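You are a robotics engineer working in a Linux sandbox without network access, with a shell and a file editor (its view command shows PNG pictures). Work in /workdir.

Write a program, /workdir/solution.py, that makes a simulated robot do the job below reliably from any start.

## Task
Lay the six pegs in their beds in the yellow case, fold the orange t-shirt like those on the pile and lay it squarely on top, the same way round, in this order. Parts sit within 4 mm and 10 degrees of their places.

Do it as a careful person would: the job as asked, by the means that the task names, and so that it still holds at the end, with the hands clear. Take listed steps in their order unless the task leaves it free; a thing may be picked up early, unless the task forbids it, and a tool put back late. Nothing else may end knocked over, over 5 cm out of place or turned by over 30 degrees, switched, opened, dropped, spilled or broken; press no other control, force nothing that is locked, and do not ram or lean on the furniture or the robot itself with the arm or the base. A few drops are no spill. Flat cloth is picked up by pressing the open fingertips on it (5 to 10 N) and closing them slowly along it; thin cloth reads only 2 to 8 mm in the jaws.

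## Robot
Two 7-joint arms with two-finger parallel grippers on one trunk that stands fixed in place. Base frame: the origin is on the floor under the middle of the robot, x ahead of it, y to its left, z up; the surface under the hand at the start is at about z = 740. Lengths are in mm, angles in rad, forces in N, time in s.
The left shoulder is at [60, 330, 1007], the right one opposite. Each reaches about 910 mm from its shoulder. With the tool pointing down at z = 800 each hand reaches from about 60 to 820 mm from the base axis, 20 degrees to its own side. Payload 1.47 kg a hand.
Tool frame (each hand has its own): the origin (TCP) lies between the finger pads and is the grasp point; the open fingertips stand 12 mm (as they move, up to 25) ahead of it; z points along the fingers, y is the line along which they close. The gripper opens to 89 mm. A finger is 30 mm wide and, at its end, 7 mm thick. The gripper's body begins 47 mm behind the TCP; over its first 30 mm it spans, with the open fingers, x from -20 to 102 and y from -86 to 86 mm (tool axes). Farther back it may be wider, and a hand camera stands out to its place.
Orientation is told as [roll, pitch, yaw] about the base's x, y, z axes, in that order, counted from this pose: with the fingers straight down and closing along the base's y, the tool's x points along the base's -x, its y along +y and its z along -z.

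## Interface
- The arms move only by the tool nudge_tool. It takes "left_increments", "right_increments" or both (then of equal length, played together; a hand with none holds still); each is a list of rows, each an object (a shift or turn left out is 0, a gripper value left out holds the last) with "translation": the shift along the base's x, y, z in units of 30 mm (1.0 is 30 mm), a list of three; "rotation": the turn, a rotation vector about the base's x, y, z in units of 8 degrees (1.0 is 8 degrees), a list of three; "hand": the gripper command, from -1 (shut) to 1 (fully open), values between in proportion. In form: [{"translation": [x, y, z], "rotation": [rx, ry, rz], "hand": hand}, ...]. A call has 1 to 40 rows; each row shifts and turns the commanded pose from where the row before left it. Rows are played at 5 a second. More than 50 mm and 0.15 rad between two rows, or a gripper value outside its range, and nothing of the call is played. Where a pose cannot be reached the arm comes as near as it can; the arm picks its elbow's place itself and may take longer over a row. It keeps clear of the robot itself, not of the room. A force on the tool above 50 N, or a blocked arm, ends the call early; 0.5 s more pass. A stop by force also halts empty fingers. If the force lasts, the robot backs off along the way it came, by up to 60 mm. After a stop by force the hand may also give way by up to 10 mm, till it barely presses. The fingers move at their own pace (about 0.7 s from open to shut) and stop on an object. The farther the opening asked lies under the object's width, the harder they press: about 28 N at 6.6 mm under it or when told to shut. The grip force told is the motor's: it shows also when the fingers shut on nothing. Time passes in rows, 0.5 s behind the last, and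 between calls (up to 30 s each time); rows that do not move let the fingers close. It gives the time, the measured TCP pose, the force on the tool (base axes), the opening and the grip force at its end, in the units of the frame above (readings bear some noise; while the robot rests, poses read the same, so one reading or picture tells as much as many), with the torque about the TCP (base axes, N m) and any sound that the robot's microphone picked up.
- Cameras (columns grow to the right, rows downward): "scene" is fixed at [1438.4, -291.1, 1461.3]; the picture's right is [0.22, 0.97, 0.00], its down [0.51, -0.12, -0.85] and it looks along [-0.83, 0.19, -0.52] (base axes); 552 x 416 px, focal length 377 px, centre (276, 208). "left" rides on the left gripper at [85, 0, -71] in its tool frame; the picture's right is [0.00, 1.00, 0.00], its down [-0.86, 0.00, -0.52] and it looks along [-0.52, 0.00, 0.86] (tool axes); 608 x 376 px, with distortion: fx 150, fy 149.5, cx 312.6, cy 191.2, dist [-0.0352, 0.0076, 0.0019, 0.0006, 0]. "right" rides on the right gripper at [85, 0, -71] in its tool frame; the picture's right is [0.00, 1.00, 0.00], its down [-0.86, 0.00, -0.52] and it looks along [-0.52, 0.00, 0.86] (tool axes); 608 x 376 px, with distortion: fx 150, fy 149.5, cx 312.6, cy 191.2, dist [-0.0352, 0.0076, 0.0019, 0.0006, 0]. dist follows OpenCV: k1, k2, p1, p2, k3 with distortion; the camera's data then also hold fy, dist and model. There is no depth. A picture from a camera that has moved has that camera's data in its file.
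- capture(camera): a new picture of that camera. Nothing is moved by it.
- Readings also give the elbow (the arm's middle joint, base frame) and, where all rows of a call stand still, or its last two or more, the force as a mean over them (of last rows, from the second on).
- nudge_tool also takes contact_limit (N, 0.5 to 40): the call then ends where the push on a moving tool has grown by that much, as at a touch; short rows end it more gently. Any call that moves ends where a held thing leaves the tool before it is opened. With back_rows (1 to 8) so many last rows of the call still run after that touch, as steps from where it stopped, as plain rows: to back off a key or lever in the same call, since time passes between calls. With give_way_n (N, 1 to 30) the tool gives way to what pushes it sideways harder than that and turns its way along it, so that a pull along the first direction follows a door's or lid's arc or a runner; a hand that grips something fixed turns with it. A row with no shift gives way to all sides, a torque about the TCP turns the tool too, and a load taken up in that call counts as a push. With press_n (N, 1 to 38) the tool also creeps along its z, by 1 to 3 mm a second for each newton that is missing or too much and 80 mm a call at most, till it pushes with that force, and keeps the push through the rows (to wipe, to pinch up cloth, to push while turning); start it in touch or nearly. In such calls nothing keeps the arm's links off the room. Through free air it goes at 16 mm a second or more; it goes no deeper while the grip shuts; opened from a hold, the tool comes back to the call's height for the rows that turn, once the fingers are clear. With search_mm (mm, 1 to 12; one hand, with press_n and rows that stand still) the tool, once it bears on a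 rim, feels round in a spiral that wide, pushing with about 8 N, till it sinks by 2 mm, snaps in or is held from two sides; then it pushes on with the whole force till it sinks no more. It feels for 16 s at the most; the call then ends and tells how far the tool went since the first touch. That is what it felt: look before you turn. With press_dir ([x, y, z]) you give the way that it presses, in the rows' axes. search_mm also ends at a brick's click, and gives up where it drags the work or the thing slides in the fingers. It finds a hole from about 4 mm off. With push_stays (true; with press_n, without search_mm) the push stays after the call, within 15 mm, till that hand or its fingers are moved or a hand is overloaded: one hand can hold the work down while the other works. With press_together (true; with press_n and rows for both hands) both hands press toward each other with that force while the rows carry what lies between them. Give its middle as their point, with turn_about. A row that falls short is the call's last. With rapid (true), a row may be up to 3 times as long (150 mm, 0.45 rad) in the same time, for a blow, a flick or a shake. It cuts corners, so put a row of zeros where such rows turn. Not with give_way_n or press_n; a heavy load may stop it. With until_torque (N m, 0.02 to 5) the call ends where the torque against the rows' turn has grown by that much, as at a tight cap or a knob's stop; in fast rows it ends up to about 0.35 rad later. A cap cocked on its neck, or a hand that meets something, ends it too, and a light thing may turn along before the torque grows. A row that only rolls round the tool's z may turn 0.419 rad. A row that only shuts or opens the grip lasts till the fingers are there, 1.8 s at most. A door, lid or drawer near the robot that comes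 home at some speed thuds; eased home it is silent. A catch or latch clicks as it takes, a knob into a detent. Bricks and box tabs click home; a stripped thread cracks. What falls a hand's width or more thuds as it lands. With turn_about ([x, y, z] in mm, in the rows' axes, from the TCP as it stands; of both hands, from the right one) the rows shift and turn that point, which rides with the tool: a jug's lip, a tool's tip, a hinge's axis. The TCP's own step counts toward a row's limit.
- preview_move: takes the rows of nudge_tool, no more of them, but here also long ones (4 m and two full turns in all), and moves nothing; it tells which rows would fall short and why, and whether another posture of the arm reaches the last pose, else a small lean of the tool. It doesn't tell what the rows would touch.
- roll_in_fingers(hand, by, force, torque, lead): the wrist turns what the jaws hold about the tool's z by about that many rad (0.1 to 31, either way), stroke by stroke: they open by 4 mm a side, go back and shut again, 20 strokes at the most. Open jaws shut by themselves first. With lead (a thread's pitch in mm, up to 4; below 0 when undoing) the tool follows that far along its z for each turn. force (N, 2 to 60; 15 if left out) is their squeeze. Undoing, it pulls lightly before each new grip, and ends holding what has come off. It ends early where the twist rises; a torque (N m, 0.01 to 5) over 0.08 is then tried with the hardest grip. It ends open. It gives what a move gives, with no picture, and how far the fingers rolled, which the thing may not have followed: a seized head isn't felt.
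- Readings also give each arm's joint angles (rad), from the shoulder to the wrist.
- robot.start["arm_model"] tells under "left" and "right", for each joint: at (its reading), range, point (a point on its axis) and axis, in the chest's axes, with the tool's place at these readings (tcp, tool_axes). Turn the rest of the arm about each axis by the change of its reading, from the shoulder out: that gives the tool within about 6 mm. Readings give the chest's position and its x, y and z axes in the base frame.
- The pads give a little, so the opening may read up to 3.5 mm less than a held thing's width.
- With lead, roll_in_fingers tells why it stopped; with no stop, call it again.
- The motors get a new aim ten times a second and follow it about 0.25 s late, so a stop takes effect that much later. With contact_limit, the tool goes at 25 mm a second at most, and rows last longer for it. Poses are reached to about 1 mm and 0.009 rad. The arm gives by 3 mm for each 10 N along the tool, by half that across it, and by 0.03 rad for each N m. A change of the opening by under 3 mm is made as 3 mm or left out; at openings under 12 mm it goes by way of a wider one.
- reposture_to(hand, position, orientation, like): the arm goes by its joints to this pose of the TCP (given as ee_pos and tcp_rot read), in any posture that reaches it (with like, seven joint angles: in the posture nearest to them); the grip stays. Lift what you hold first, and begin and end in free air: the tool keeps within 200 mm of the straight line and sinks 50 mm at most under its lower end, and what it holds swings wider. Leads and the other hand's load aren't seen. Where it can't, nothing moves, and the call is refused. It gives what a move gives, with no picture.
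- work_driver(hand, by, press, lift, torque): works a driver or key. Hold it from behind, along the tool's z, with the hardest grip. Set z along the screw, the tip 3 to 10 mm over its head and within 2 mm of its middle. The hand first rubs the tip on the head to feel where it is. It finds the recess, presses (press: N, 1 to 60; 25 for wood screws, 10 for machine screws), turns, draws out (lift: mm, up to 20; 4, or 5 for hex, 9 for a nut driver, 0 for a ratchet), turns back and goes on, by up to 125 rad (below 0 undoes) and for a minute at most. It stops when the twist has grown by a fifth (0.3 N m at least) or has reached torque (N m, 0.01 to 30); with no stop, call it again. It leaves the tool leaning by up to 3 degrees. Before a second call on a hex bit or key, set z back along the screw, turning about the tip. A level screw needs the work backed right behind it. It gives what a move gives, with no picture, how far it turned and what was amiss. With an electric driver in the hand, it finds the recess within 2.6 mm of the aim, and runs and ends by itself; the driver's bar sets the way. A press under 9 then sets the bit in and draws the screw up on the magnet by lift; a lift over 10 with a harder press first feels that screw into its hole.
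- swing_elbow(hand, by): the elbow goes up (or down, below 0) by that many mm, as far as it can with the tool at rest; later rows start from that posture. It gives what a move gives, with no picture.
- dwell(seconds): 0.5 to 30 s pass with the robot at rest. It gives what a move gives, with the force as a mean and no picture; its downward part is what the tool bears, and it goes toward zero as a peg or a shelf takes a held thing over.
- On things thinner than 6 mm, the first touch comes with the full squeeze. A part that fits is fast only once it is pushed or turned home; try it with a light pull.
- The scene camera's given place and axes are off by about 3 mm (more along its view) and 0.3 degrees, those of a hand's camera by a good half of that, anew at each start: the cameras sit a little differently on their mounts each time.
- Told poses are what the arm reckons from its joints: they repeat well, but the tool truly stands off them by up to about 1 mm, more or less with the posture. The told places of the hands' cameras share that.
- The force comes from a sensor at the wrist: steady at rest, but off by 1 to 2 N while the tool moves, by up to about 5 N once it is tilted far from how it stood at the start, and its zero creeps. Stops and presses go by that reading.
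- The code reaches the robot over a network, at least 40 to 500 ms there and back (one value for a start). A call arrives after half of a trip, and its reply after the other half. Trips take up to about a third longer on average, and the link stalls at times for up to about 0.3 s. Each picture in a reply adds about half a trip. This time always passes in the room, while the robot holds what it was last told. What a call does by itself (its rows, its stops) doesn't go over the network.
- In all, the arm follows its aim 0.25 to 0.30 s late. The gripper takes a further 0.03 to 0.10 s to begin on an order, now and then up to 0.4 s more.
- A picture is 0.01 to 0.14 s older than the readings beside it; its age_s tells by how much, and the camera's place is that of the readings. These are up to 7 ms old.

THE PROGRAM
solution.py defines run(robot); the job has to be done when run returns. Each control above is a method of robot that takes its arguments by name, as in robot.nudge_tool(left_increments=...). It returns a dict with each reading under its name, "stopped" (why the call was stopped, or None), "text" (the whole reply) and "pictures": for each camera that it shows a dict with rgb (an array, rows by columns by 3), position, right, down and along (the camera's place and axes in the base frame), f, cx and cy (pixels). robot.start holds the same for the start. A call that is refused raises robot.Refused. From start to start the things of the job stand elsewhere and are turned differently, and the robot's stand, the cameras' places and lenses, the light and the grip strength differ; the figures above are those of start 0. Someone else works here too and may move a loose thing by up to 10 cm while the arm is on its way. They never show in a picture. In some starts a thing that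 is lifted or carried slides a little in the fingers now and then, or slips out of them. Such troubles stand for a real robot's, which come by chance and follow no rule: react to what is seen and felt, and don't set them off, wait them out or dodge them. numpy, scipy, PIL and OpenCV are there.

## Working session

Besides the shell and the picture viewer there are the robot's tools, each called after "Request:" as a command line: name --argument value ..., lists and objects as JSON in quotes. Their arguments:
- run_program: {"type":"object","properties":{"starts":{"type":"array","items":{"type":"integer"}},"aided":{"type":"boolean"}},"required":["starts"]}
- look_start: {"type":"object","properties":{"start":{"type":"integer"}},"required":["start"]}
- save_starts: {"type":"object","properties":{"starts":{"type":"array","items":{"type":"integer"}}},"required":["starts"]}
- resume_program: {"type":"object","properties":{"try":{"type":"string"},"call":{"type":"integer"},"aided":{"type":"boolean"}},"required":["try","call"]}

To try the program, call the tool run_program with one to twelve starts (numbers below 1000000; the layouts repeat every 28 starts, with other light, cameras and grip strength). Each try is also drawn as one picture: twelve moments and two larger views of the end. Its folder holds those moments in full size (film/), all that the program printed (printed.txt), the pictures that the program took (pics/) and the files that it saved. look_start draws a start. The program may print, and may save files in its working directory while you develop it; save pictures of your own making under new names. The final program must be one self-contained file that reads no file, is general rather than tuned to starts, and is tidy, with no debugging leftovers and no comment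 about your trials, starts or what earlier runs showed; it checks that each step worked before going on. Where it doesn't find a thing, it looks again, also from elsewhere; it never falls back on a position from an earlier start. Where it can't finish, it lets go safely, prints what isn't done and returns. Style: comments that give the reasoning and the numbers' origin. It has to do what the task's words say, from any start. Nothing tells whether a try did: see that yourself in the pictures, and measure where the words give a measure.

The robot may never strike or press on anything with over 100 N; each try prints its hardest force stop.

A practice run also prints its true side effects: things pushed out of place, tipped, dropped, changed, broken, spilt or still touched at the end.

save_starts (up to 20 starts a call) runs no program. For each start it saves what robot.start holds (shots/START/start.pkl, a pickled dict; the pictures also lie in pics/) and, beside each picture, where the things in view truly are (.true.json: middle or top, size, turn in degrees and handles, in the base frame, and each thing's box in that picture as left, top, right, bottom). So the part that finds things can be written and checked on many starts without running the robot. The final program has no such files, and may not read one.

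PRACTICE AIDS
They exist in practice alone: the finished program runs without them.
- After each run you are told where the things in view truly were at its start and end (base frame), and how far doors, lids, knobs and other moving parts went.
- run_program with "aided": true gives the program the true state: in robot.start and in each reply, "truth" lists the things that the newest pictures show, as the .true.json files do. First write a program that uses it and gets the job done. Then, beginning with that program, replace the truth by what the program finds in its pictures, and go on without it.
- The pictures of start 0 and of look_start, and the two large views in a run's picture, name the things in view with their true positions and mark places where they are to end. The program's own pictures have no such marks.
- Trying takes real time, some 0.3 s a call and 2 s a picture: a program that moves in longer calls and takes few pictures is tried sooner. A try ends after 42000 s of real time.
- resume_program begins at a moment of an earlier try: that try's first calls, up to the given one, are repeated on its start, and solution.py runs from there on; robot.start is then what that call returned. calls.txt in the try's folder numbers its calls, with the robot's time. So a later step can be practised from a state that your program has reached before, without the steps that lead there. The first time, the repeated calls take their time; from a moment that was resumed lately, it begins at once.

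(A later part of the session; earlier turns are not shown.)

View /workdir/tmp/m1.png

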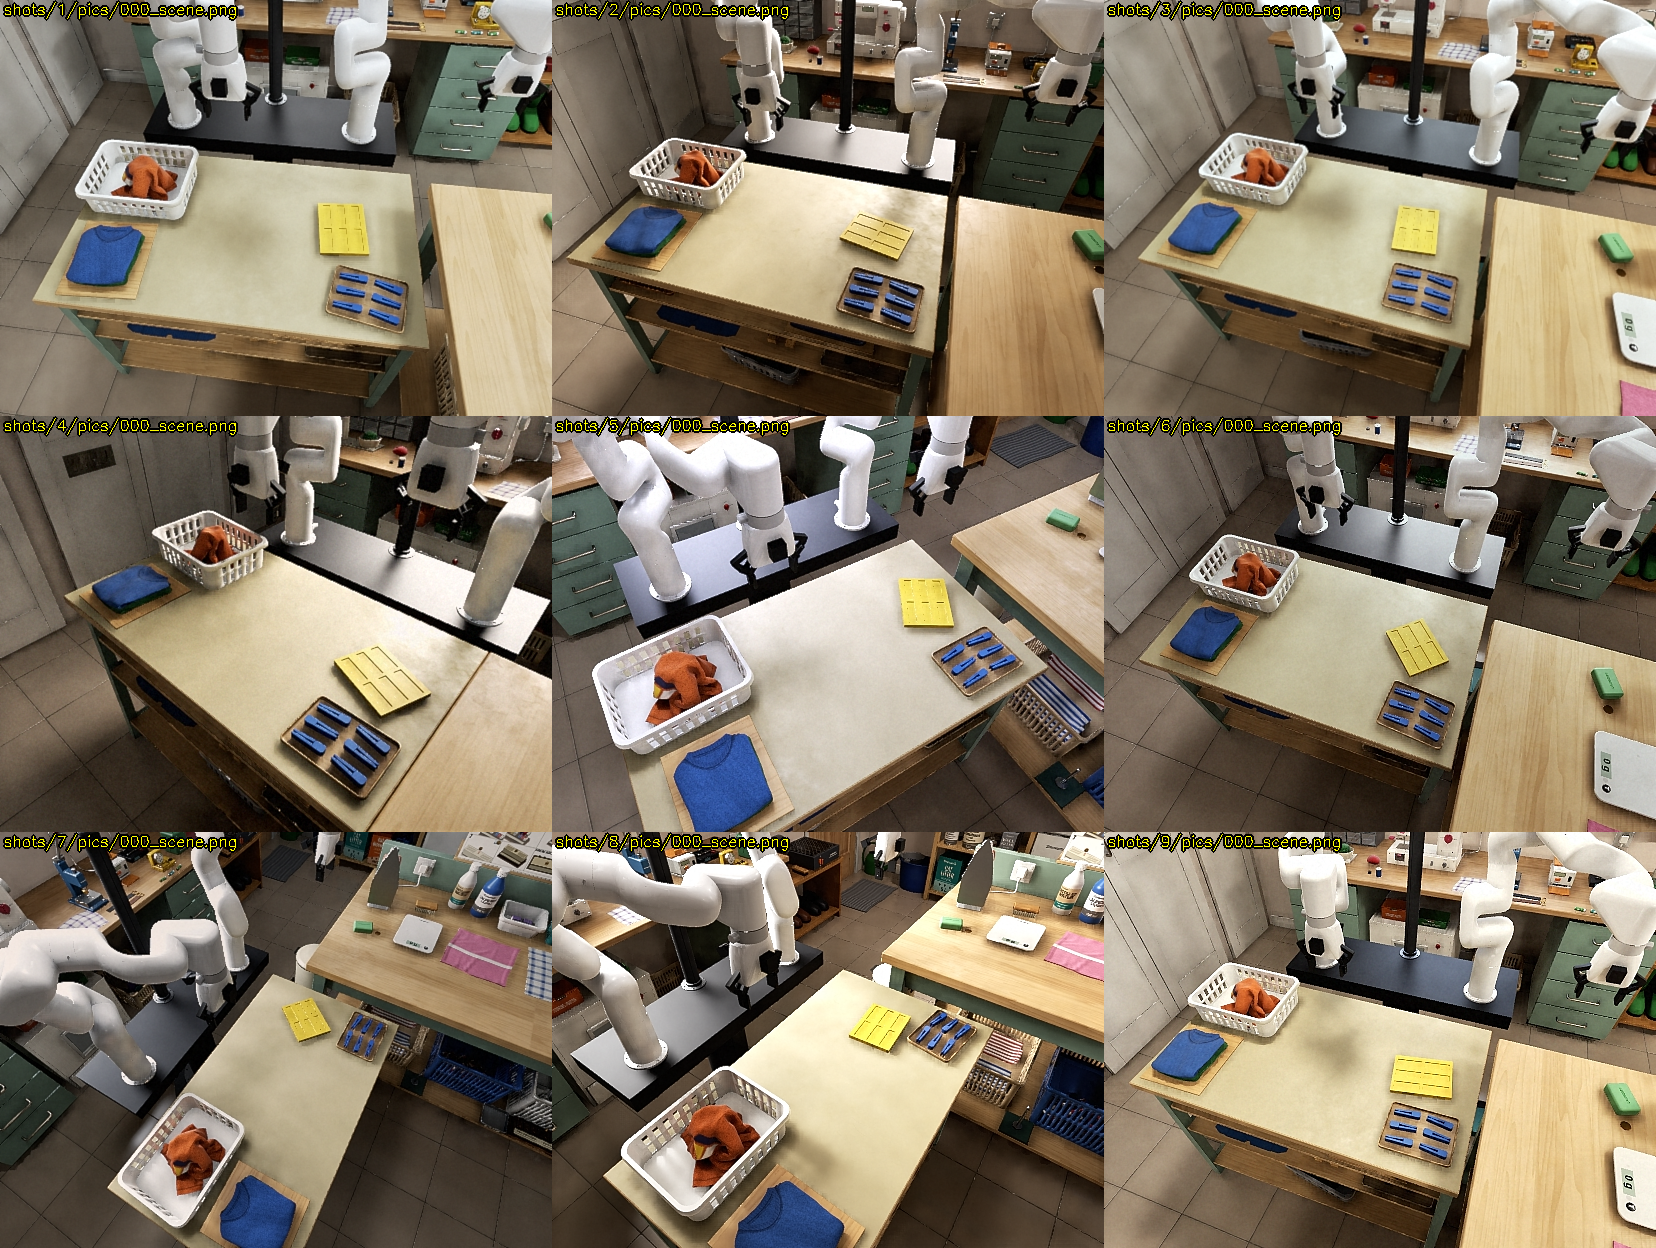

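View /workdir/tmp/m2.png

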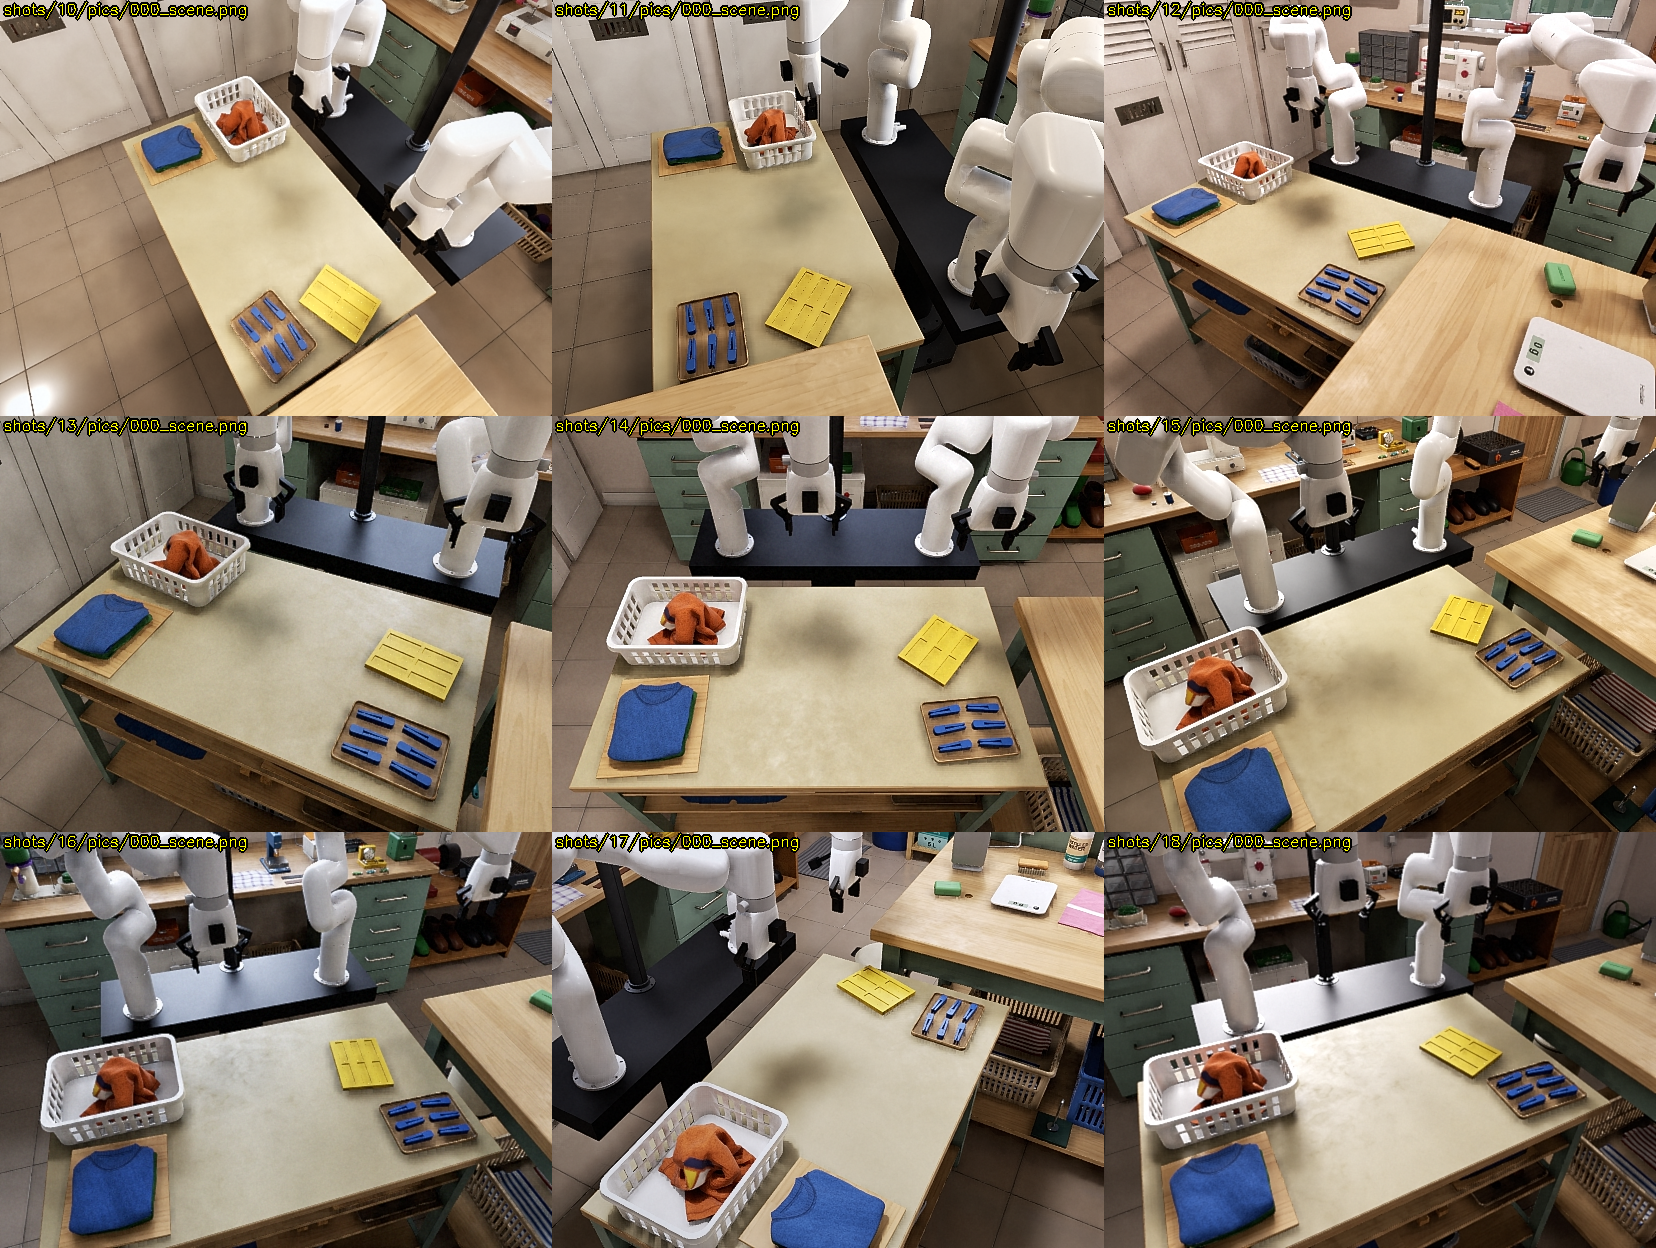

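View /workdir/tmp/m3.png

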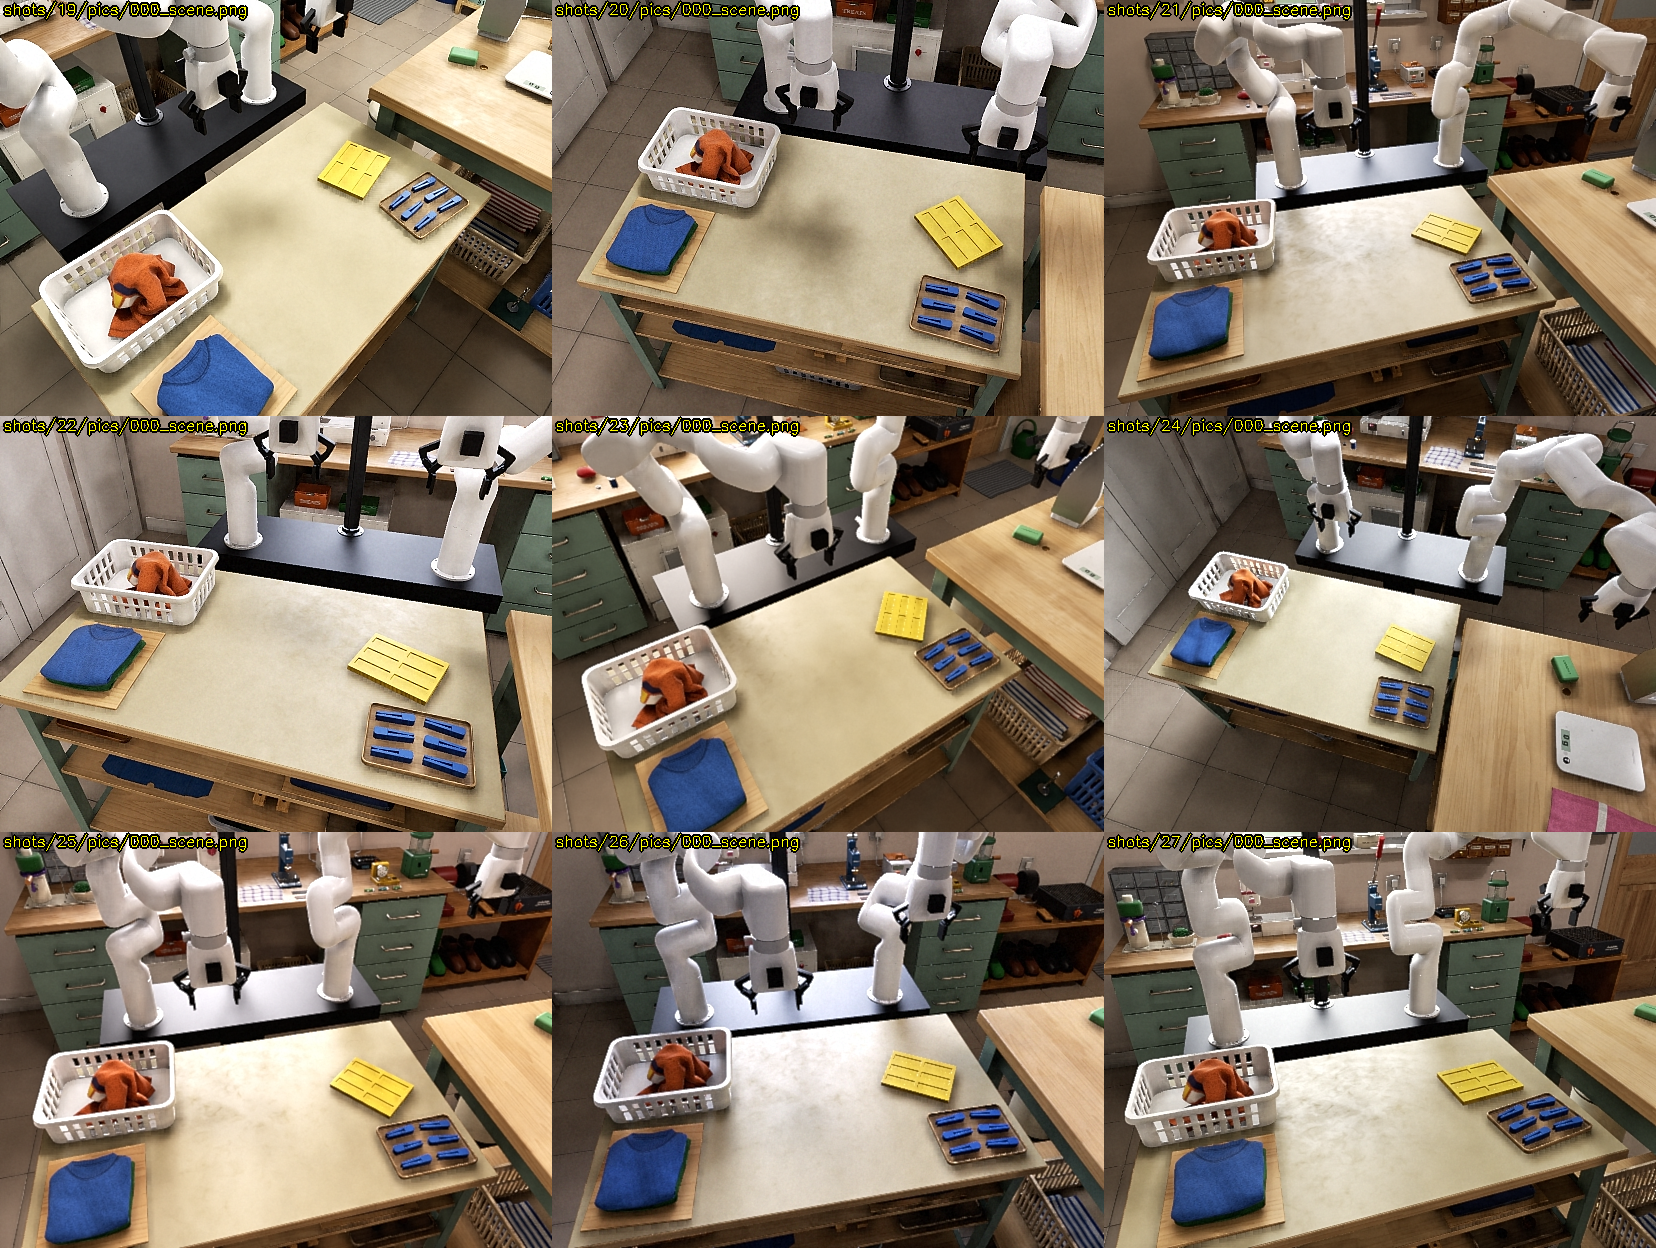

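```bash
cd /workdir; python3 -c "
import json,pickle
seen=set()
for s in range(28):
  for c in ('scene','left','right'):
    th=json.load(open(f'shots/{s}/pics/000_{c}.true.json'))['things']
    for t in th:
        if t['name'] not in seen or (t['name'].startswith('orange') and c=='scene') or t['name'].startswith('folded'):
            seen.add(t['name']); print(s,c,t)
"
```

```text
0 scene {'name': 'yellow peg case', 'centre': [520.0, 137.0, 747.0], 'size': [184.0, 140.0, 15.0], 'yaw': -125.0, 'tilt': 0, 'foot_top_z': [740.0, 755.0], 'box': [306, 216, 373, 255]}
0 scene {'name': 'blue storm peg', 'centre': [683.0, 114.0, 752.0], 'size': [76.0, 19.0, 16.0], 'yaw': 89.0, 'tilt': 0, 'foot_top_z': [744.0, 760.0], 'box': [340, 261, 367, 271]}
0 scene {'name': 'orange t-shirt', 'centre': [427.0, -547.0, 778.0], 'corners': [[466.0, -659.0, 753.0], [510.0, -480.0, 753.0], [362.0, -467.0, 759.0], [333.0, -596.0, 747.0]], 'top_z': 860.0, 'own_corners': [[522.0, -512.0, 747.0], [430.0, -512.0, 745.0], [356.0, -477.0, 748.0], [464.0, -641.0, 745.0]], 'lies_open': 0.23, 'neck': [334.0, -591.0, 755.0], 'box': [79, 208, 152, 267]}
0 scene {'name': 'laundry soap bar', 'centre': [530.0, 640.0, 875.0], 'size': [85.0, 55.0, 30.0], 'yaw': -160.0, 'tilt': 0, 'foot_top_z': [860.0, 890.0], 'box': [473, 175, 506, 195]}
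0 scene {'name': 'kitchen scale', 'centre': [760.0, 720.0, 869.0], 'size': [170.0, 220.0, 18.0], 'yaw': 0.0, 'tilt': 0, 'foot_top_z': [860.0, 878.0], 'box': [517, 203, 552, 235]}
1 scene {'name': 'orange t-shirt', 'centre': [431.0, -350.0, 778.0], 'corners': [[467.0, -463.0, 753.0], [517.0, -286.0, 753.0], [370.0, -267.0, 759.0], [336.0, -395.0, 747.0]], 'top_z': 860.0, 'own_corners': [[528.0, -318.0, 747.0], [436.0, -314.0, 745.0], [363.0, -277.0, 748.0], [466.0, -445.0, 745.0]], 'lies_open': 0.23, 'neck': [337.0, -390.0, 755.0], 'box': [110, 155, 178, 212]}
2 scene {'name': 'orange t-shirt', 'centre': [430.0, -408.0, 778.0], 'corners': [[463.0, -522.0, 753.0], [516.0, -346.0, 753.0], [370.0, -324.0, 759.0], [334.0, -452.0, 747.0]], 'top_z': 860.0, 'own_corners': [[527.0, -378.0, 747.0], [435.0, -373.0, 745.0], [363.0, -334.0, 748.0], [462.0, -504.0, 745.0]], 'lies_open': 0.23, 'neck': [334.0, -446.0, 755.0], 'box': [114, 150, 173, 201]}
2 scene {'name': 'small white clothes basket', 'centre': [428.0, -419.0, 785.0], 'size': [320.0, 242.0, 90.0], 'yaw': 89.0, 'tilt': 0, 'foot_top_z': [740.0, 830.0], 'box': [77, 138, 194, 209]}
3 scene {'name': 'orange t-shirt', 'centre': [417.0, -474.0, 778.0], 'corners': [[451.0, -589.0, 753.0], [503.0, -412.0, 753.0], [356.0, -391.0, 759.0], [321.0, -519.0, 747.0]], 'top_z': 860.0, 'own_corners': [[514.0, -444.0, 747.0], [422.0, -439.0, 745.0], [349.0, -401.0, 748.0], [450.0, -570.0, 745.0]], 'lies_open': 0.23, 'neck': [322.0, -514.0, 755.0], 'box': [126, 147, 185, 197]}
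4 scene {'name': 'orange t-shirt', 'centre': [373.0, -443.0, 778.0], 'corners': [[400.0, -559.0, 753.0], [463.0, -386.0, 753.0], [318.0, -356.0, 759.0], [275.0, -482.0, 747.0]], 'top_z': 860.0, 'own_corners': [[472.0, -419.0, 747.0], [380.0, -408.0, 745.0], [310.0, -366.0, 748.0], [400.0, -541.0, 745.0]], 'lies_open': 0.23, 'neck': [276.0, -476.0, 755.0], 'box': [179, 109, 241, 161]}
5 scene {'name': 'orange t-shirt', 'centre': [435.0, -404.0, 778.0], 'corners': [[475.0, -516.0, 753.0], [518.0, -337.0, 753.0], [370.0, -324.0, 759.0], [342.0, -453.0, 747.0]], 'top_z': 860.0, 'own_corners': [[530.0, -368.0, 747.0], [438.0, -368.0, 745.0], [364.0, -334.0, 748.0], [473.0, -498.0, 745.0]], 'lies_open': 0.23, 'neck': [342.0, -448.0, 755.0], 'box': [93, 235, 171, 312]}
5 scene {'name': 'peg tray', 'centre': [738.0, 298.0, 746.0], 'size': [200.0, 150.0, 13.0], 'yaw': 90.0, 'tilt': 0, 'foot_top_z': [740.0, 753.0], 'box': [379, 210, 472, 281]}
6 scene {'name': 'orange t-shirt', 'centre': [431.0, -400.0, 778.0], 'corners': [[467.0, -513.0, 753.0], [517.0, -336.0, 753.0], [370.0, -317.0, 759.0], [336.0, -445.0, 747.0]], 'top_z': 860.0, 'own_corners': [[528.0, -368.0, 747.0], [436.0, -364.0, 745.0], [363.0, -327.0, 748.0], [466.0, -495.0, 745.0]], 'lies_open': 0.23, 'neck': [337.0, -440.0, 755.0], 'box': [118, 136, 177, 187]}
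7 scene {'name': 'orange t-shirt', 'centre': [425.0, -480.0, 778.0], 'corners': [[457.0, -595.0, 753.0], [512.0, -419.0, 753.0], [365.0, -396.0, 759.0], [329.0, -523.0, 747.0]], 'top_z': 860.0, 'own_corners': [[522.0, -451.0, 747.0], [431.0, -445.0, 745.0], [359.0, -406.0, 748.0], [456.0, -576.0, 745.0]], 'lies_open': 0.23, 'neck': [329.0, -518.0, 755.0], 'box': [160, 291, 226, 364]}
8 scene {'name': 'orange t-shirt', 'centre': [471.0, -420.0, 778.0], 'corners': [[503.0, -535.0, 753.0], [558.0, -359.0, 753.0], [411.0, -336.0, 759.0], [374.0, -463.0, 747.0]], 'top_z': 860.0, 'own_corners': [[568.0, -391.0, 747.0], [476.0, -385.0, 745.0], [404.0, -346.0, 748.0], [502.0, -516.0, 745.0]], 'lies_open': 0.23, 'neck': [375.0, -458.0, 755.0], 'box': [128, 273, 209, 356]}
9 scene {'name': 'orange t-shirt', 'centre': [431.0, -450.0, 778.0], 'corners': [[467.0, -563.0, 753.0], [517.0, -386.0, 753.0], [370.0, -367.0, 759.0], [336.0, -495.0, 747.0]], 'top_z': 860.0, 'own_corners': [[528.0, -418.0, 747.0], [436.0, -414.0, 745.0], [363.0, -377.0, 748.0], [466.0, -545.0, 745.0]], 'lies_open': 0.23, 'neck': [337.0, -490.0, 755.0], 'box': [116, 146, 176, 196]}
10 scene {'name': 'orange t-shirt', 'centre': [421.0, -401.0, 778.0], 'corners': [[459.0, -514.0, 753.0], [506.0, -336.0, 753.0], [358.0, -319.0, 759.0], [327.0, -448.0, 747.0]], 'top_z': 860.0, 'own_corners': [[517.0, -368.0, 747.0], [425.0, -365.0, 745.0], [352.0, -330.0, 748.0], [457.0, -495.0, 745.0]], 'lies_open': 0.23, 'neck': [328.0, -443.0, 755.0], 'box': [216, 100, 269, 146]}
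11 scene {'name': 'orange t-shirt', 'centre': [435.0, -404.0, 778.0], 'corners': [[472.0, -517.0, 753.0], [519.0, -339.0, 753.0], [372.0, -323.0, 759.0], [341.0, -451.0, 747.0]], 'top_z': 860.0, 'own_corners': [[531.0, -371.0, 747.0], [439.0, -369.0, 745.0], [365.0, -333.0, 748.0], [470.0, -499.0, 745.0]], 'lies_open': 0.23, 'neck': [341.0, -446.0, 755.0], 'box': [192, 109, 247, 155]}
12 scene {'name': 'orange t-shirt', 'centre': [420.0, -550.0, 778.0], 'corners': [[450.0, -665.0, 753.0], [508.0, -490.0, 753.0], [362.0, -465.0, 759.0], [323.0, -592.0, 747.0]], 'top_z': 860.0, 'own_corners': [[518.0, -523.0, 747.0], [426.0, -515.0, 745.0], [355.0, -475.0, 748.0], [449.0, -647.0, 745.0]], 'lies_open': 0.23, 'neck': [324.0, -586.0, 755.0], 'box': [119, 151, 171, 192]}
12 scene {'name': 'kitchen scale tare button', 'centre': [815.0, 634.0, 879.0], 'handles': [[815.0, 634.0, 881.0]], 'moves': 'slides', 'axis': [0.0, 0.0, -1.0], 'now': -0.0, 'shut_open': [0.0, 2.0], 'box': [420, 366, 431, 376]}
13 scene {'name': 'orange t-shirt', 'centre': [419.0, -368.0, 778.0], 'corners': [[442.0, -485.0, 753.0], [511.0, -314.0, 753.0], [367.0, -279.0, 759.0], [320.0, -402.0, 747.0]], 'top_z': 860.0, 'own_corners': [[519.0, -347.0, 747.0], [428.0, -333.0, 745.0], [359.0, -288.0, 748.0], [442.0, -466.0, 745.0]], 'lies_open': 0.23, 'neck': [321.0, -397.0, 755.0], 'box': [149, 114, 221, 177]}
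14 scene {'name': 'orange t-shirt', 'centre': [424.0, -399.0, 778.0], 'corners': [[460.0, -513.0, 753.0], [510.0, -335.0, 753.0], [363.0, -316.0, 759.0], [329.0, -444.0, 747.0]], 'top_z': 860.0, 'own_corners': [[521.0, -367.0, 747.0], [429.0, -363.0, 745.0], [356.0, -326.0, 748.0], [458.0, -494.0, 745.0]], 'lies_open': 0.23, 'neck': [330.0, -439.0, 755.0], 'box': [95, 176, 174, 242]}
15 scene {'name': 'orange t-shirt', 'centre': [375.0, -562.0, 778.0], 'corners': [[413.0, -675.0, 753.0], [459.0, -497.0, 753.0], [311.0, -481.0, 759.0], [281.0, -610.0, 747.0]], 'top_z': 860.0, 'own_corners': [[471.0, -528.0, 747.0], [379.0, -527.0, 745.0], [305.0, -492.0, 748.0], [411.0, -657.0, 745.0]], 'lies_open': 0.23, 'neck': [281.0, -605.0, 755.0], 'box': [71, 241, 155, 320]}
16 scene {'name': 'orange t-shirt', 'centre': [431.0, -400.0, 778.0], 'corners': [[467.0, -513.0, 753.0], [517.0, -336.0, 753.0], [370.0, -317.0, 759.0], [336.0, -445.0, 747.0]], 'top_z': 860.0, 'own_corners': [[528.0, -368.0, 747.0], [436.0, -364.0, 745.0], [363.0, -327.0, 748.0], [466.0, -495.0, 745.0]], 'lies_open': 0.23, 'neck': [337.0, -440.0, 755.0], 'box': [79, 225, 161, 297]}
17 scene {'name': 'orange t-shirt', 'centre': [481.0, -450.0, 778.0], 'corners': [[517.0, -563.0, 753.0], [567.0, -386.0, 753.0], [420.0, -367.0, 759.0], [386.0, -495.0, 747.0]], 'top_z': 860.0, 'own_corners': [[578.0, -418.0, 747.0], [486.0, -414.0, 745.0], [413.0, -377.0, 748.0], [516.0, -545.0, 745.0]], 'lies_open': 0.23, 'neck': [387.0, -490.0, 755.0], 'box': [106, 291, 204, 390]}
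18 scene {'name': 'orange t-shirt', 'centre': [372.0, -424.0, 778.0], 'corners': [[404.0, -539.0, 753.0], [460.0, -364.0, 753.0], [314.0, -340.0, 759.0], [276.0, -467.0, 747.0]], 'top_z': 860.0, 'own_corners': [[470.0, -396.0, 747.0], [378.0, -389.0, 745.0], [307.0, -350.0, 748.0], [403.0, -521.0, 745.0]], 'lies_open': 0.23, 'neck': [277.0, -462.0, 755.0], 'box': [85, 219, 163, 297]}
19 scene {'name': 'orange t-shirt', 'centre': [421.0, -385.0, 778.0], 'corners': [[448.0, -501.0, 753.0], [511.0, -328.0, 753.0], [365.0, -299.0, 759.0], [323.0, -424.0, 747.0]], 'top_z': 860.0, 'own_corners': [[519.0, -361.0, 747.0], [428.0, -351.0, 745.0], [358.0, -308.0, 748.0], [448.0, -483.0, 745.0]], 'lies_open': 0.23, 'neck': [324.0, -419.0, 755.0], 'box': [107, 253, 189, 338]}
20 scene {'name': 'orange t-shirt', 'centre': [383.0, -426.0, 778.0], 'corners': [[416.0, -540.0, 753.0], [470.0, -364.0, 753.0], [323.0, -342.0, 759.0], [287.0, -469.0, 747.0]], 'top_z': 860.0, 'own_corners': [[480.0, -396.0, 747.0], [389.0, -390.0, 745.0], [316.0, -352.0, 748.0], [415.0, -522.0, 745.0]], 'lies_open': 0.23, 'neck': [288.0, -464.0, 755.0], 'box': [123, 129, 202, 197]}
21 scene {'name': 'orange t-shirt', 'centre': [422.0, -544.0, 778.0], 'corners': [[452.0, -659.0, 753.0], [511.0, -485.0, 753.0], [365.0, -458.0, 759.0], [325.0, -584.0, 747.0]], 'top_z': 860.0, 'own_corners': [[521.0, -518.0, 747.0], [429.0, -509.0, 745.0], [358.0, -468.0, 748.0], [451.0, -641.0, 745.0]], 'lies_open': 0.23, 'neck': [326.0, -579.0, 755.0], 'box': [82, 211, 155, 271]}
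22 scene {'name': 'orange t-shirt', 'centre': [423.0, -457.0, 778.0], 'corners': [[465.0, -569.0, 753.0], [504.0, -389.0, 753.0], [356.0, -379.0, 759.0], [330.0, -508.0, 747.0]], 'top_z': 860.0, 'own_corners': [[517.0, -420.0, 747.0], [425.0, -422.0, 745.0], [350.0, -389.0, 748.0], [462.0, -550.0, 745.0]], 'lies_open': 0.23, 'neck': [331.0, -503.0, 755.0], 'box': [113, 135, 192, 200]}
23 scene {'name': 'orange t-shirt', 'centre': [381.0, -550.0, 778.0], 'corners': [[417.0, -663.0, 753.0], [467.0, -486.0, 753.0], [320.0, -467.0, 759.0], [286.0, -595.0, 747.0]], 'top_z': 860.0, 'own_corners': [[478.0, -518.0, 747.0], [386.0, -514.0, 745.0], [313.0, -477.0, 748.0], [416.0, -645.0, 745.0]], 'lies_open': 0.23, 'neck': [287.0, -590.0, 755.0], 'box': [79, 242, 158, 316]}
24 scene {'name': 'orange t-shirt', 'centre': [432.0, -549.0, 778.0], 'corners': [[467.0, -663.0, 753.0], [517.0, -486.0, 753.0], [370.0, -467.0, 759.0], [337.0, -595.0, 747.0]], 'top_z': 860.0, 'own_corners': [[528.0, -518.0, 747.0], [436.0, -514.0, 745.0], [363.0, -477.0, 748.0], [466.0, -645.0, 745.0]], 'lies_open': 0.23, 'neck': [337.0, -590.0, 755.0], 'box': [115, 152, 169, 196]}
25 scene {'name': 'orange t-shirt', 'centre': [419.0, -396.0, 778.0], 'corners': [[450.0, -512.0, 753.0], [507.0, -336.0, 753.0], [361.0, -311.0, 759.0], [322.0, -438.0, 747.0]], 'top_z': 860.0, 'own_corners': [[517.0, -369.0, 747.0], [426.0, -361.0, 745.0], [354.0, -321.0, 748.0], [449.0, -493.0, 745.0]], 'lies_open': 0.23, 'neck': [323.0, -433.0, 755.0], 'box': [73, 228, 156, 298]}
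26 scene {'name': 'orange t-shirt', 'centre': [382.0, -354.0, 778.0], 'corners': [[418.0, -467.0, 753.0], [468.0, -290.0, 753.0], [321.0, -271.0, 759.0], [287.0, -400.0, 747.0]], 'top_z': 860.0, 'own_corners': [[479.0, -322.0, 747.0], [387.0, -318.0, 745.0], [314.0, -281.0, 748.0], [417.0, -449.0, 745.0]], 'lies_open': 0.23, 'neck': [288.0, -394.0, 755.0], 'box': [83, 212, 161, 279]}
27 scene {'name': 'orange t-shirt', 'centre': [417.0, -366.0, 778.0], 'corners': [[453.0, -479.0, 753.0], [502.0, -302.0, 753.0], [355.0, -283.0, 759.0], [322.0, -411.0, 747.0]], 'top_z': 860.0, 'own_corners': [[514.0, -334.0, 747.0], [422.0, -330.0, 745.0], [349.0, -293.0, 748.0], [451.0, -461.0, 745.0]], 'lies_open': 0.23, 'neck': [323.0, -406.0, 755.0], 'box': [64, 227, 150, 300]}
27 scene {'name': 'folded blue t-shirt', 'centre': [693.0, -355.0, 776.0], 'size': [180.0, 199.0, 20.0], 'yaw': 89.0, 'tilt': 0, 'foot_top_z': [766.0, 787.0], 'box': [67, 307, 160, 390]}
27 scene {'name': 'folded green t-shirt', 'centre': [689.0, -351.0, 756.0], 'size': [180.0, 199.0, 20.0], 'yaw': 88.0, 'tilt': 0, 'foot_top_z': [743.0, 768.0], 'box': [70, 316, 163, 395]}
27 left {'name': 'folded blue t-shirt', 'centre': [693.0, -355.0, 776.0], 'size': [180.0, 199.0, 20.0], 'yaw': 89.0, 'tilt': 0, 'foot_top_z': [766.0, 787.0], 'box': [12, 232, 95, 267]}
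27 left {'name': 'folded green t-shirt', 'centre': [689.0, -351.0, 756.0], 'size': [180.0, 199.0, 20.0], 'yaw': 88.0, 'tilt': 0, 'foot_top_z': [743.0, 768.0], 'box': [23, 227, 101, 262]}
27 right {'name': 'folded blue t-shirt', 'centre': [693.0, -355.0, 776.0], 'size': [180.0, 199.0, 20.0], 'yaw': 89.0, 'tilt': 0, 'foot_top_z': [766.0, 787.0], 'box': [188, 201, 248, 247]}
27 right {'name': 'folded green t-shirt', 'centre': [689.0, -351.0, 756.0], 'size': [180.0, 199.0, 20.0], 'yaw': 88.0, 'tilt': 0, 'foot_top_z': [743.0, 768.0], 'box': [193, 195, 255, 229]}
```

```bash
cd /workdir; cat > dev/base.py <<'E'
import numpy as np, cv2, time, pickle, os
from scipy.spatial.transform import Rotation as Rot

R_DOWN = np.diag([-1.0, 1.0, -1.0])
def rot_of(rpy): return Rot.from_euler('xyz', rpy).as_matrix() @ R_DOWN
def rpy_of(R): return Rot.from_matrix(R @ R_DOWN.T).as_euler('xyz')
def down(yaw=0.0, pitch=0.0, roll=0.0): return rot_of(np.radians([roll, pitch, yaw]))
def V(*a): return np.array(a, float)

class Bot:
    def __init__(s, robot):
        s.robot = robot; s.last = robot.start; s.n = 0; s.t0=time.time()
        s.grip = {h: robot.start[h+'_grip_width'] for h in ('left','right')}
    def pos(s, h): return np.array(s.last[h+'_ee_pos'], float)
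    def rot(s, h): return rot_of(s.last[h+'_tcp_rot'])
    def force(s,h): return np.array(s.last[h+'_contact_force'], float)
    def width(s,h): return s.last[h+'_grip_width']
    def rows(s, h, way, n):
        p, R = s.pos(h), s.rot(h); out=[]
        for (q, Q, w), k in zip(way, n):
            q = p if q is None else np.asarray(q,float); Q = R if Q is None else Q
            d=(q-p)/k/30; r=Rot.from_matrix(Q@R.T).as_rotvec()/k/np.radians(8)
            for i in range(k):
                row={'translation':d.tolist(),'rotation':r.tolist()}
                if w is not None: row['hand']=float(np.clip(w/44.5-1,-1,1))
                out.append(row)
            p,R=q,Q
        return out
    def counts(s,h,way,step,turn):
        p, R = s.pos(h), s.rot(h); n=[]
        for q,Q,w in way:
            q = p if q is None else np.asarray(q,float); Q = R if Q is None else Q
            n.append(max(1,int(np.ceil(max(np.linalg.norm(q-p)/step, Rot.from_matrix(Q@R.T).magnitude()/turn)))))
            p,R=q,Q
        return n
    def path(s, ways, step=45, turn=0.14, **kw):
        n=np.max([s.counts(h,w,step,turn) for h,w in ways.items()],0)
        rows={h:s.rows(h,w,n) for h,w in ways.items()}
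        N=int(n.sum())
        for i in range(0,N,40):
            s.call('nudge_tool',**{h+'_increments':r[i:i+40] for h,r in rows.items()},**kw)
            if s.last['stopped']: break
        return s.last
    def move(s,h,p=None,R=None,w=None,**kw): return s.path({h:[(p,R,w)]},**kw)
    def call(s,name,**kw):
        t=time.time()
        r=getattr(s.robot,name)(**kw); s.n+=1
        if 'left_ee_pos' in r: s.last=r
        print(f"#{s.n} {name} t={r.get('time_s')} real={time.time()-t:.1f} stopped={r.get('stopped')} L={r.get('left_ee_pos')} {r.get('left_grip_width')} {r.get('left_contact_force')} R={r.get('right_ee_pos')} {r.get('right_grip_width')} {r.get('right_contact_force')} pics={list(r.get('pictures',{}))}")
        return r
    def look(s,c,name=None):
        r=s.call('capture',camera=c); pic=r['pictures'][c]
        if name: pickle.dump(r,open(name+'.pkl','wb'))
        for t in r.get('truth',[]) if isinstance(r.get('truth',[]),list) else r['truth']['things']:
            if t['name'].startswith('orange'): print('   ',t)
        return pic
E
cat > dev/mk.sh <<'E'
#!/bin/bash
# usage: mk.sh exp.py  -> solution.py = base + exp
cat /workdir/dev/base.py "$@" > /workdir/solution.py
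E
chmod +x dev/mk.sh
cat > dev/e1.py <<'E'
def run(robot):
    b=Bot(robot)
    print(os.getcwd(), os.listdir('.'))
    print(robot.start.get('truth'))
    r=b.path({'left':[(V(453,400,1058),None,None),(V(560,137,900),down(0,31),None)],'right':[(V(406,-400,1094),None,None),(V(720,-540,950),down(0,31),None)]})
    print(r['text'])
    b.look('left','a'); r=b.look('right','b')
    b.path({'left':[(V(560,137,820),down(0,31),None)],'right':[(V(720,-540,860),down(0,31),None)]})
    b.look('left','c'); r=b.look('right','d')
    b.path({'left':[(V(760,157,820),down(0,31),None)],'right':[(V(460,-547,950),down(0,31),None)]})
    b.look('left','e'); r=b.look('right','f')
    b.look('scene','g')
    print(b.last['text'])
E
dev/mk.sh dev/e1.py
```

```text
(no output)
```

Request:
run_program --starts '[0]' --aided true

```text
start 0: the program ran to its end; ended at 8 s after 10 calls; force stops 0; side effects: none; picture: runs/004_start0/film.png
truly, at the start (base frame, mm): yellow peg case middle [520.0, 137.0, 747.0], turned -125.0 degrees; blue storm peg middle [683.0, 114.0, 752.0], turned 89.0 degrees; blue storm peg middle [694.0, 208.0, 752.0], turned 76.0 degrees; blue storm peg middle [727.0, 109.0, 752.0], turned -93.0 degrees; blue storm peg middle [738.0, 203.0, 752.0], turned -103.0 degrees; blue storm peg middle [771.0, 104.0, 752.0], turned 87.0 degrees; blue storm peg middle [782.0, 198.0, 752.0], turned 78.0 degrees; orange t-shirt middle [427.0, -547.0, 778.0], its own corners (two of the hem, then the upper outer ends) [[522.0, -512.0, 747.0], [430.0, -512.0, 745.0], [356.0, -477.0, 748.0], [464.0, -641.0, 745.0]], the middle of its top edge [334.0, -591.0, 755.0], 23% lying open; laundry soap bar middle [530.0, 640.0, 875.0], turned -160.0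 degrees; kitchen scale middle [760.0, 720.0, 869.0], turned 0.0 degrees
truly, at the end (base frame, mm): yellow peg case middle [520.0, 137.0, 747.0], turned -125.0 degrees; blue storm peg middle [683.0, 114.0, 752.0], turned 89.0 degrees; blue storm peg middle [694.0, 208.0, 752.0], turned 76.0 degrees; blue storm peg middle [727.0, 109.0, 752.0], turned -93.0 degrees; blue storm peg middle [738.0, 203.0, 752.0], turned -103.0 degrees; blue storm peg middle [771.0, 104.0, 752.0], turned 87.0 degrees; blue storm peg middle [782.0, 198.0, 752.0], turned 78.0 degrees; orange t-shirt middle [427.0, -547.0, 778.0], its own corners (two of the hem, then the upper outer ends) [[522.0, -512.0, 747.0], [430.0, -512.0, 745.0], [356.0, -477.0, 748.0], [464.0, -641.0, 745.0]], the middle of its top edge [334.0, -591.0, 755.0], 23% lying open; peg tray middle [732.0, 156.0, 746.0], turned 83.0 degrees; small white clothes basket middle [426.0, -558.0, 785.0], turned 92.0 degrees; folded blue t-shirt middle [704.0, -592.0, 776.0], turned 88.0 degrees; folded green t-shirt middle [701.0, -588.0, 756.0], turned 86.0 degrees; t-shirt pile board middle [700.0, -589.0, 743.0], turned 87.0 degrees; folded blue shorts middle [689.0, 35.0, 599.0], turned 91.0 degrees; folded grey shorts middle [686.0, 38.0, 584.0], turned 89.0 degrees; shorts pile board middle [685.0, 35.0, 573.0], turned 90.0 degrees
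: [334.0, -591.0, 755.0]}
#7 nudge_tool t=6.9 real=2.3 stopped=None L=[631.6, 186.3, 879.8] 88.8 [0.9, 0.8, 0.3] R=[537.1, -519.3, 972.8] 88.8 [-0.2, 0.7, -0.5] pics=[]
#8 capture t=None real=0.8 stopped=None L=None None None R=None None None pics=['left']
    {'name': 'orange t-shirt', 'centre': [427.0, -547.0, 778.0], 'corners': [[466.0, -659.0, 753.0], [510.0, -480.0, 753.0], [362.0, -467.0, 759.0], [333.0, -596.0, 747.0]], 'top_z': 860.0, 'own_corners': [[522.0, -512.0, 747.0], [430.0, -512.0, 745.0], [356.0, -477.0, 748.0], [464.0, -641.0, 745.0]], 'lies_open': 0.23, 'neck': [334.0, -591.0, 755.0]}
#9 capture t=None real=1.2 stopped=None L=None None None R=None None None pics=['right']
    {'name': 'orange t-shirt', 'centre': [427.0, -547.0, 778.0], 'corners': [[466.0, -659.0, 753.0], [510.0, -480.0, 753.0], [362.0, -467.0, 759.0], [333.0, -596.0, 747.0]], 'top_z': 860.0, 'own_corners': [[522.0, -512.0, 747.0], [430.0, -512.0, 745.0], [356.0, -477.0, 748.0], [464.0, -641.0, 745.0]], 'lies_open': 0.23, 'neck': [334.0, -591.0, 755.0]}
#10 capture t=None real=0.8 stopped=None L=None None None R=None None None pics=['scene']
    {'name': 'orange t-shirt', 'centre': [427.0, -547.0, 778.0], 'corners': [[466.0, -659.0, 753.0], [510.0, -480.0, 753.0], [362.0, -467.0, 759.0], [333.0, -596.0, 747.0]], 'top_z': 860.0, 'own_corners': [[522.0, -512.0, 747.0], [430.0, -512.0, 745.0], [356.0, -477.0, 748.0], [464.0, -641.0, 745.0]], 'lies_open': 0.23, 'neck': [334.0, -591.0, 755.0]}
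time_s: 6.9
left_ee_pos: [631.6, 186.3, 879.8]
left_tcp_rot: [0.002, 0.459, 0.004]
left_contact_force: [0.9, 0.8, 0.3]
left_torque: [-0.08, 0.09, 0.03]
left_grip_width: 88.8
left_gripper_force: 0.1
left_joint angles: [-2.597, -1.272, 1.855, 0.648, 1.129, 2.101, 3.06]
left_elbow: [329.1, 226.1, 1079.1]
left hand out of reach, approached as far as the arm can: row 3 (row 3: joint 7 at its end (1 is at the shoulder); short by 16.0 mm and 0.017 rad)
right_ee_pos: [537.1, -519.3, 972.8]
right_tcp_rot: [0.002, 0.449, 0.0]
right_contact_force: [-0.2, 0.7, -0.5]
right_torque: [-0.09, 0.01, 0.05]
right_grip_width: 88.8
right_gripper_force: 0.0
right_joint angles: [2.115, -1.222, -1.412, 1.175, -1.176, 2.279, -2.868]
right_elbow: [245.1, -535.9, 1115.0]
left joints allow a turn about the tool's z of: [6.283, 0.0]
right joints allow a turn about the tool's z of: [6.283, -0.175]
chest position: [-0.0, -0.0, 1007.0]
chest axes: [[1.0, -0.0002, -0.0001], [0.0002, 1.0, -0.0001], [0.0001, 0.0001, 1.0]]
```

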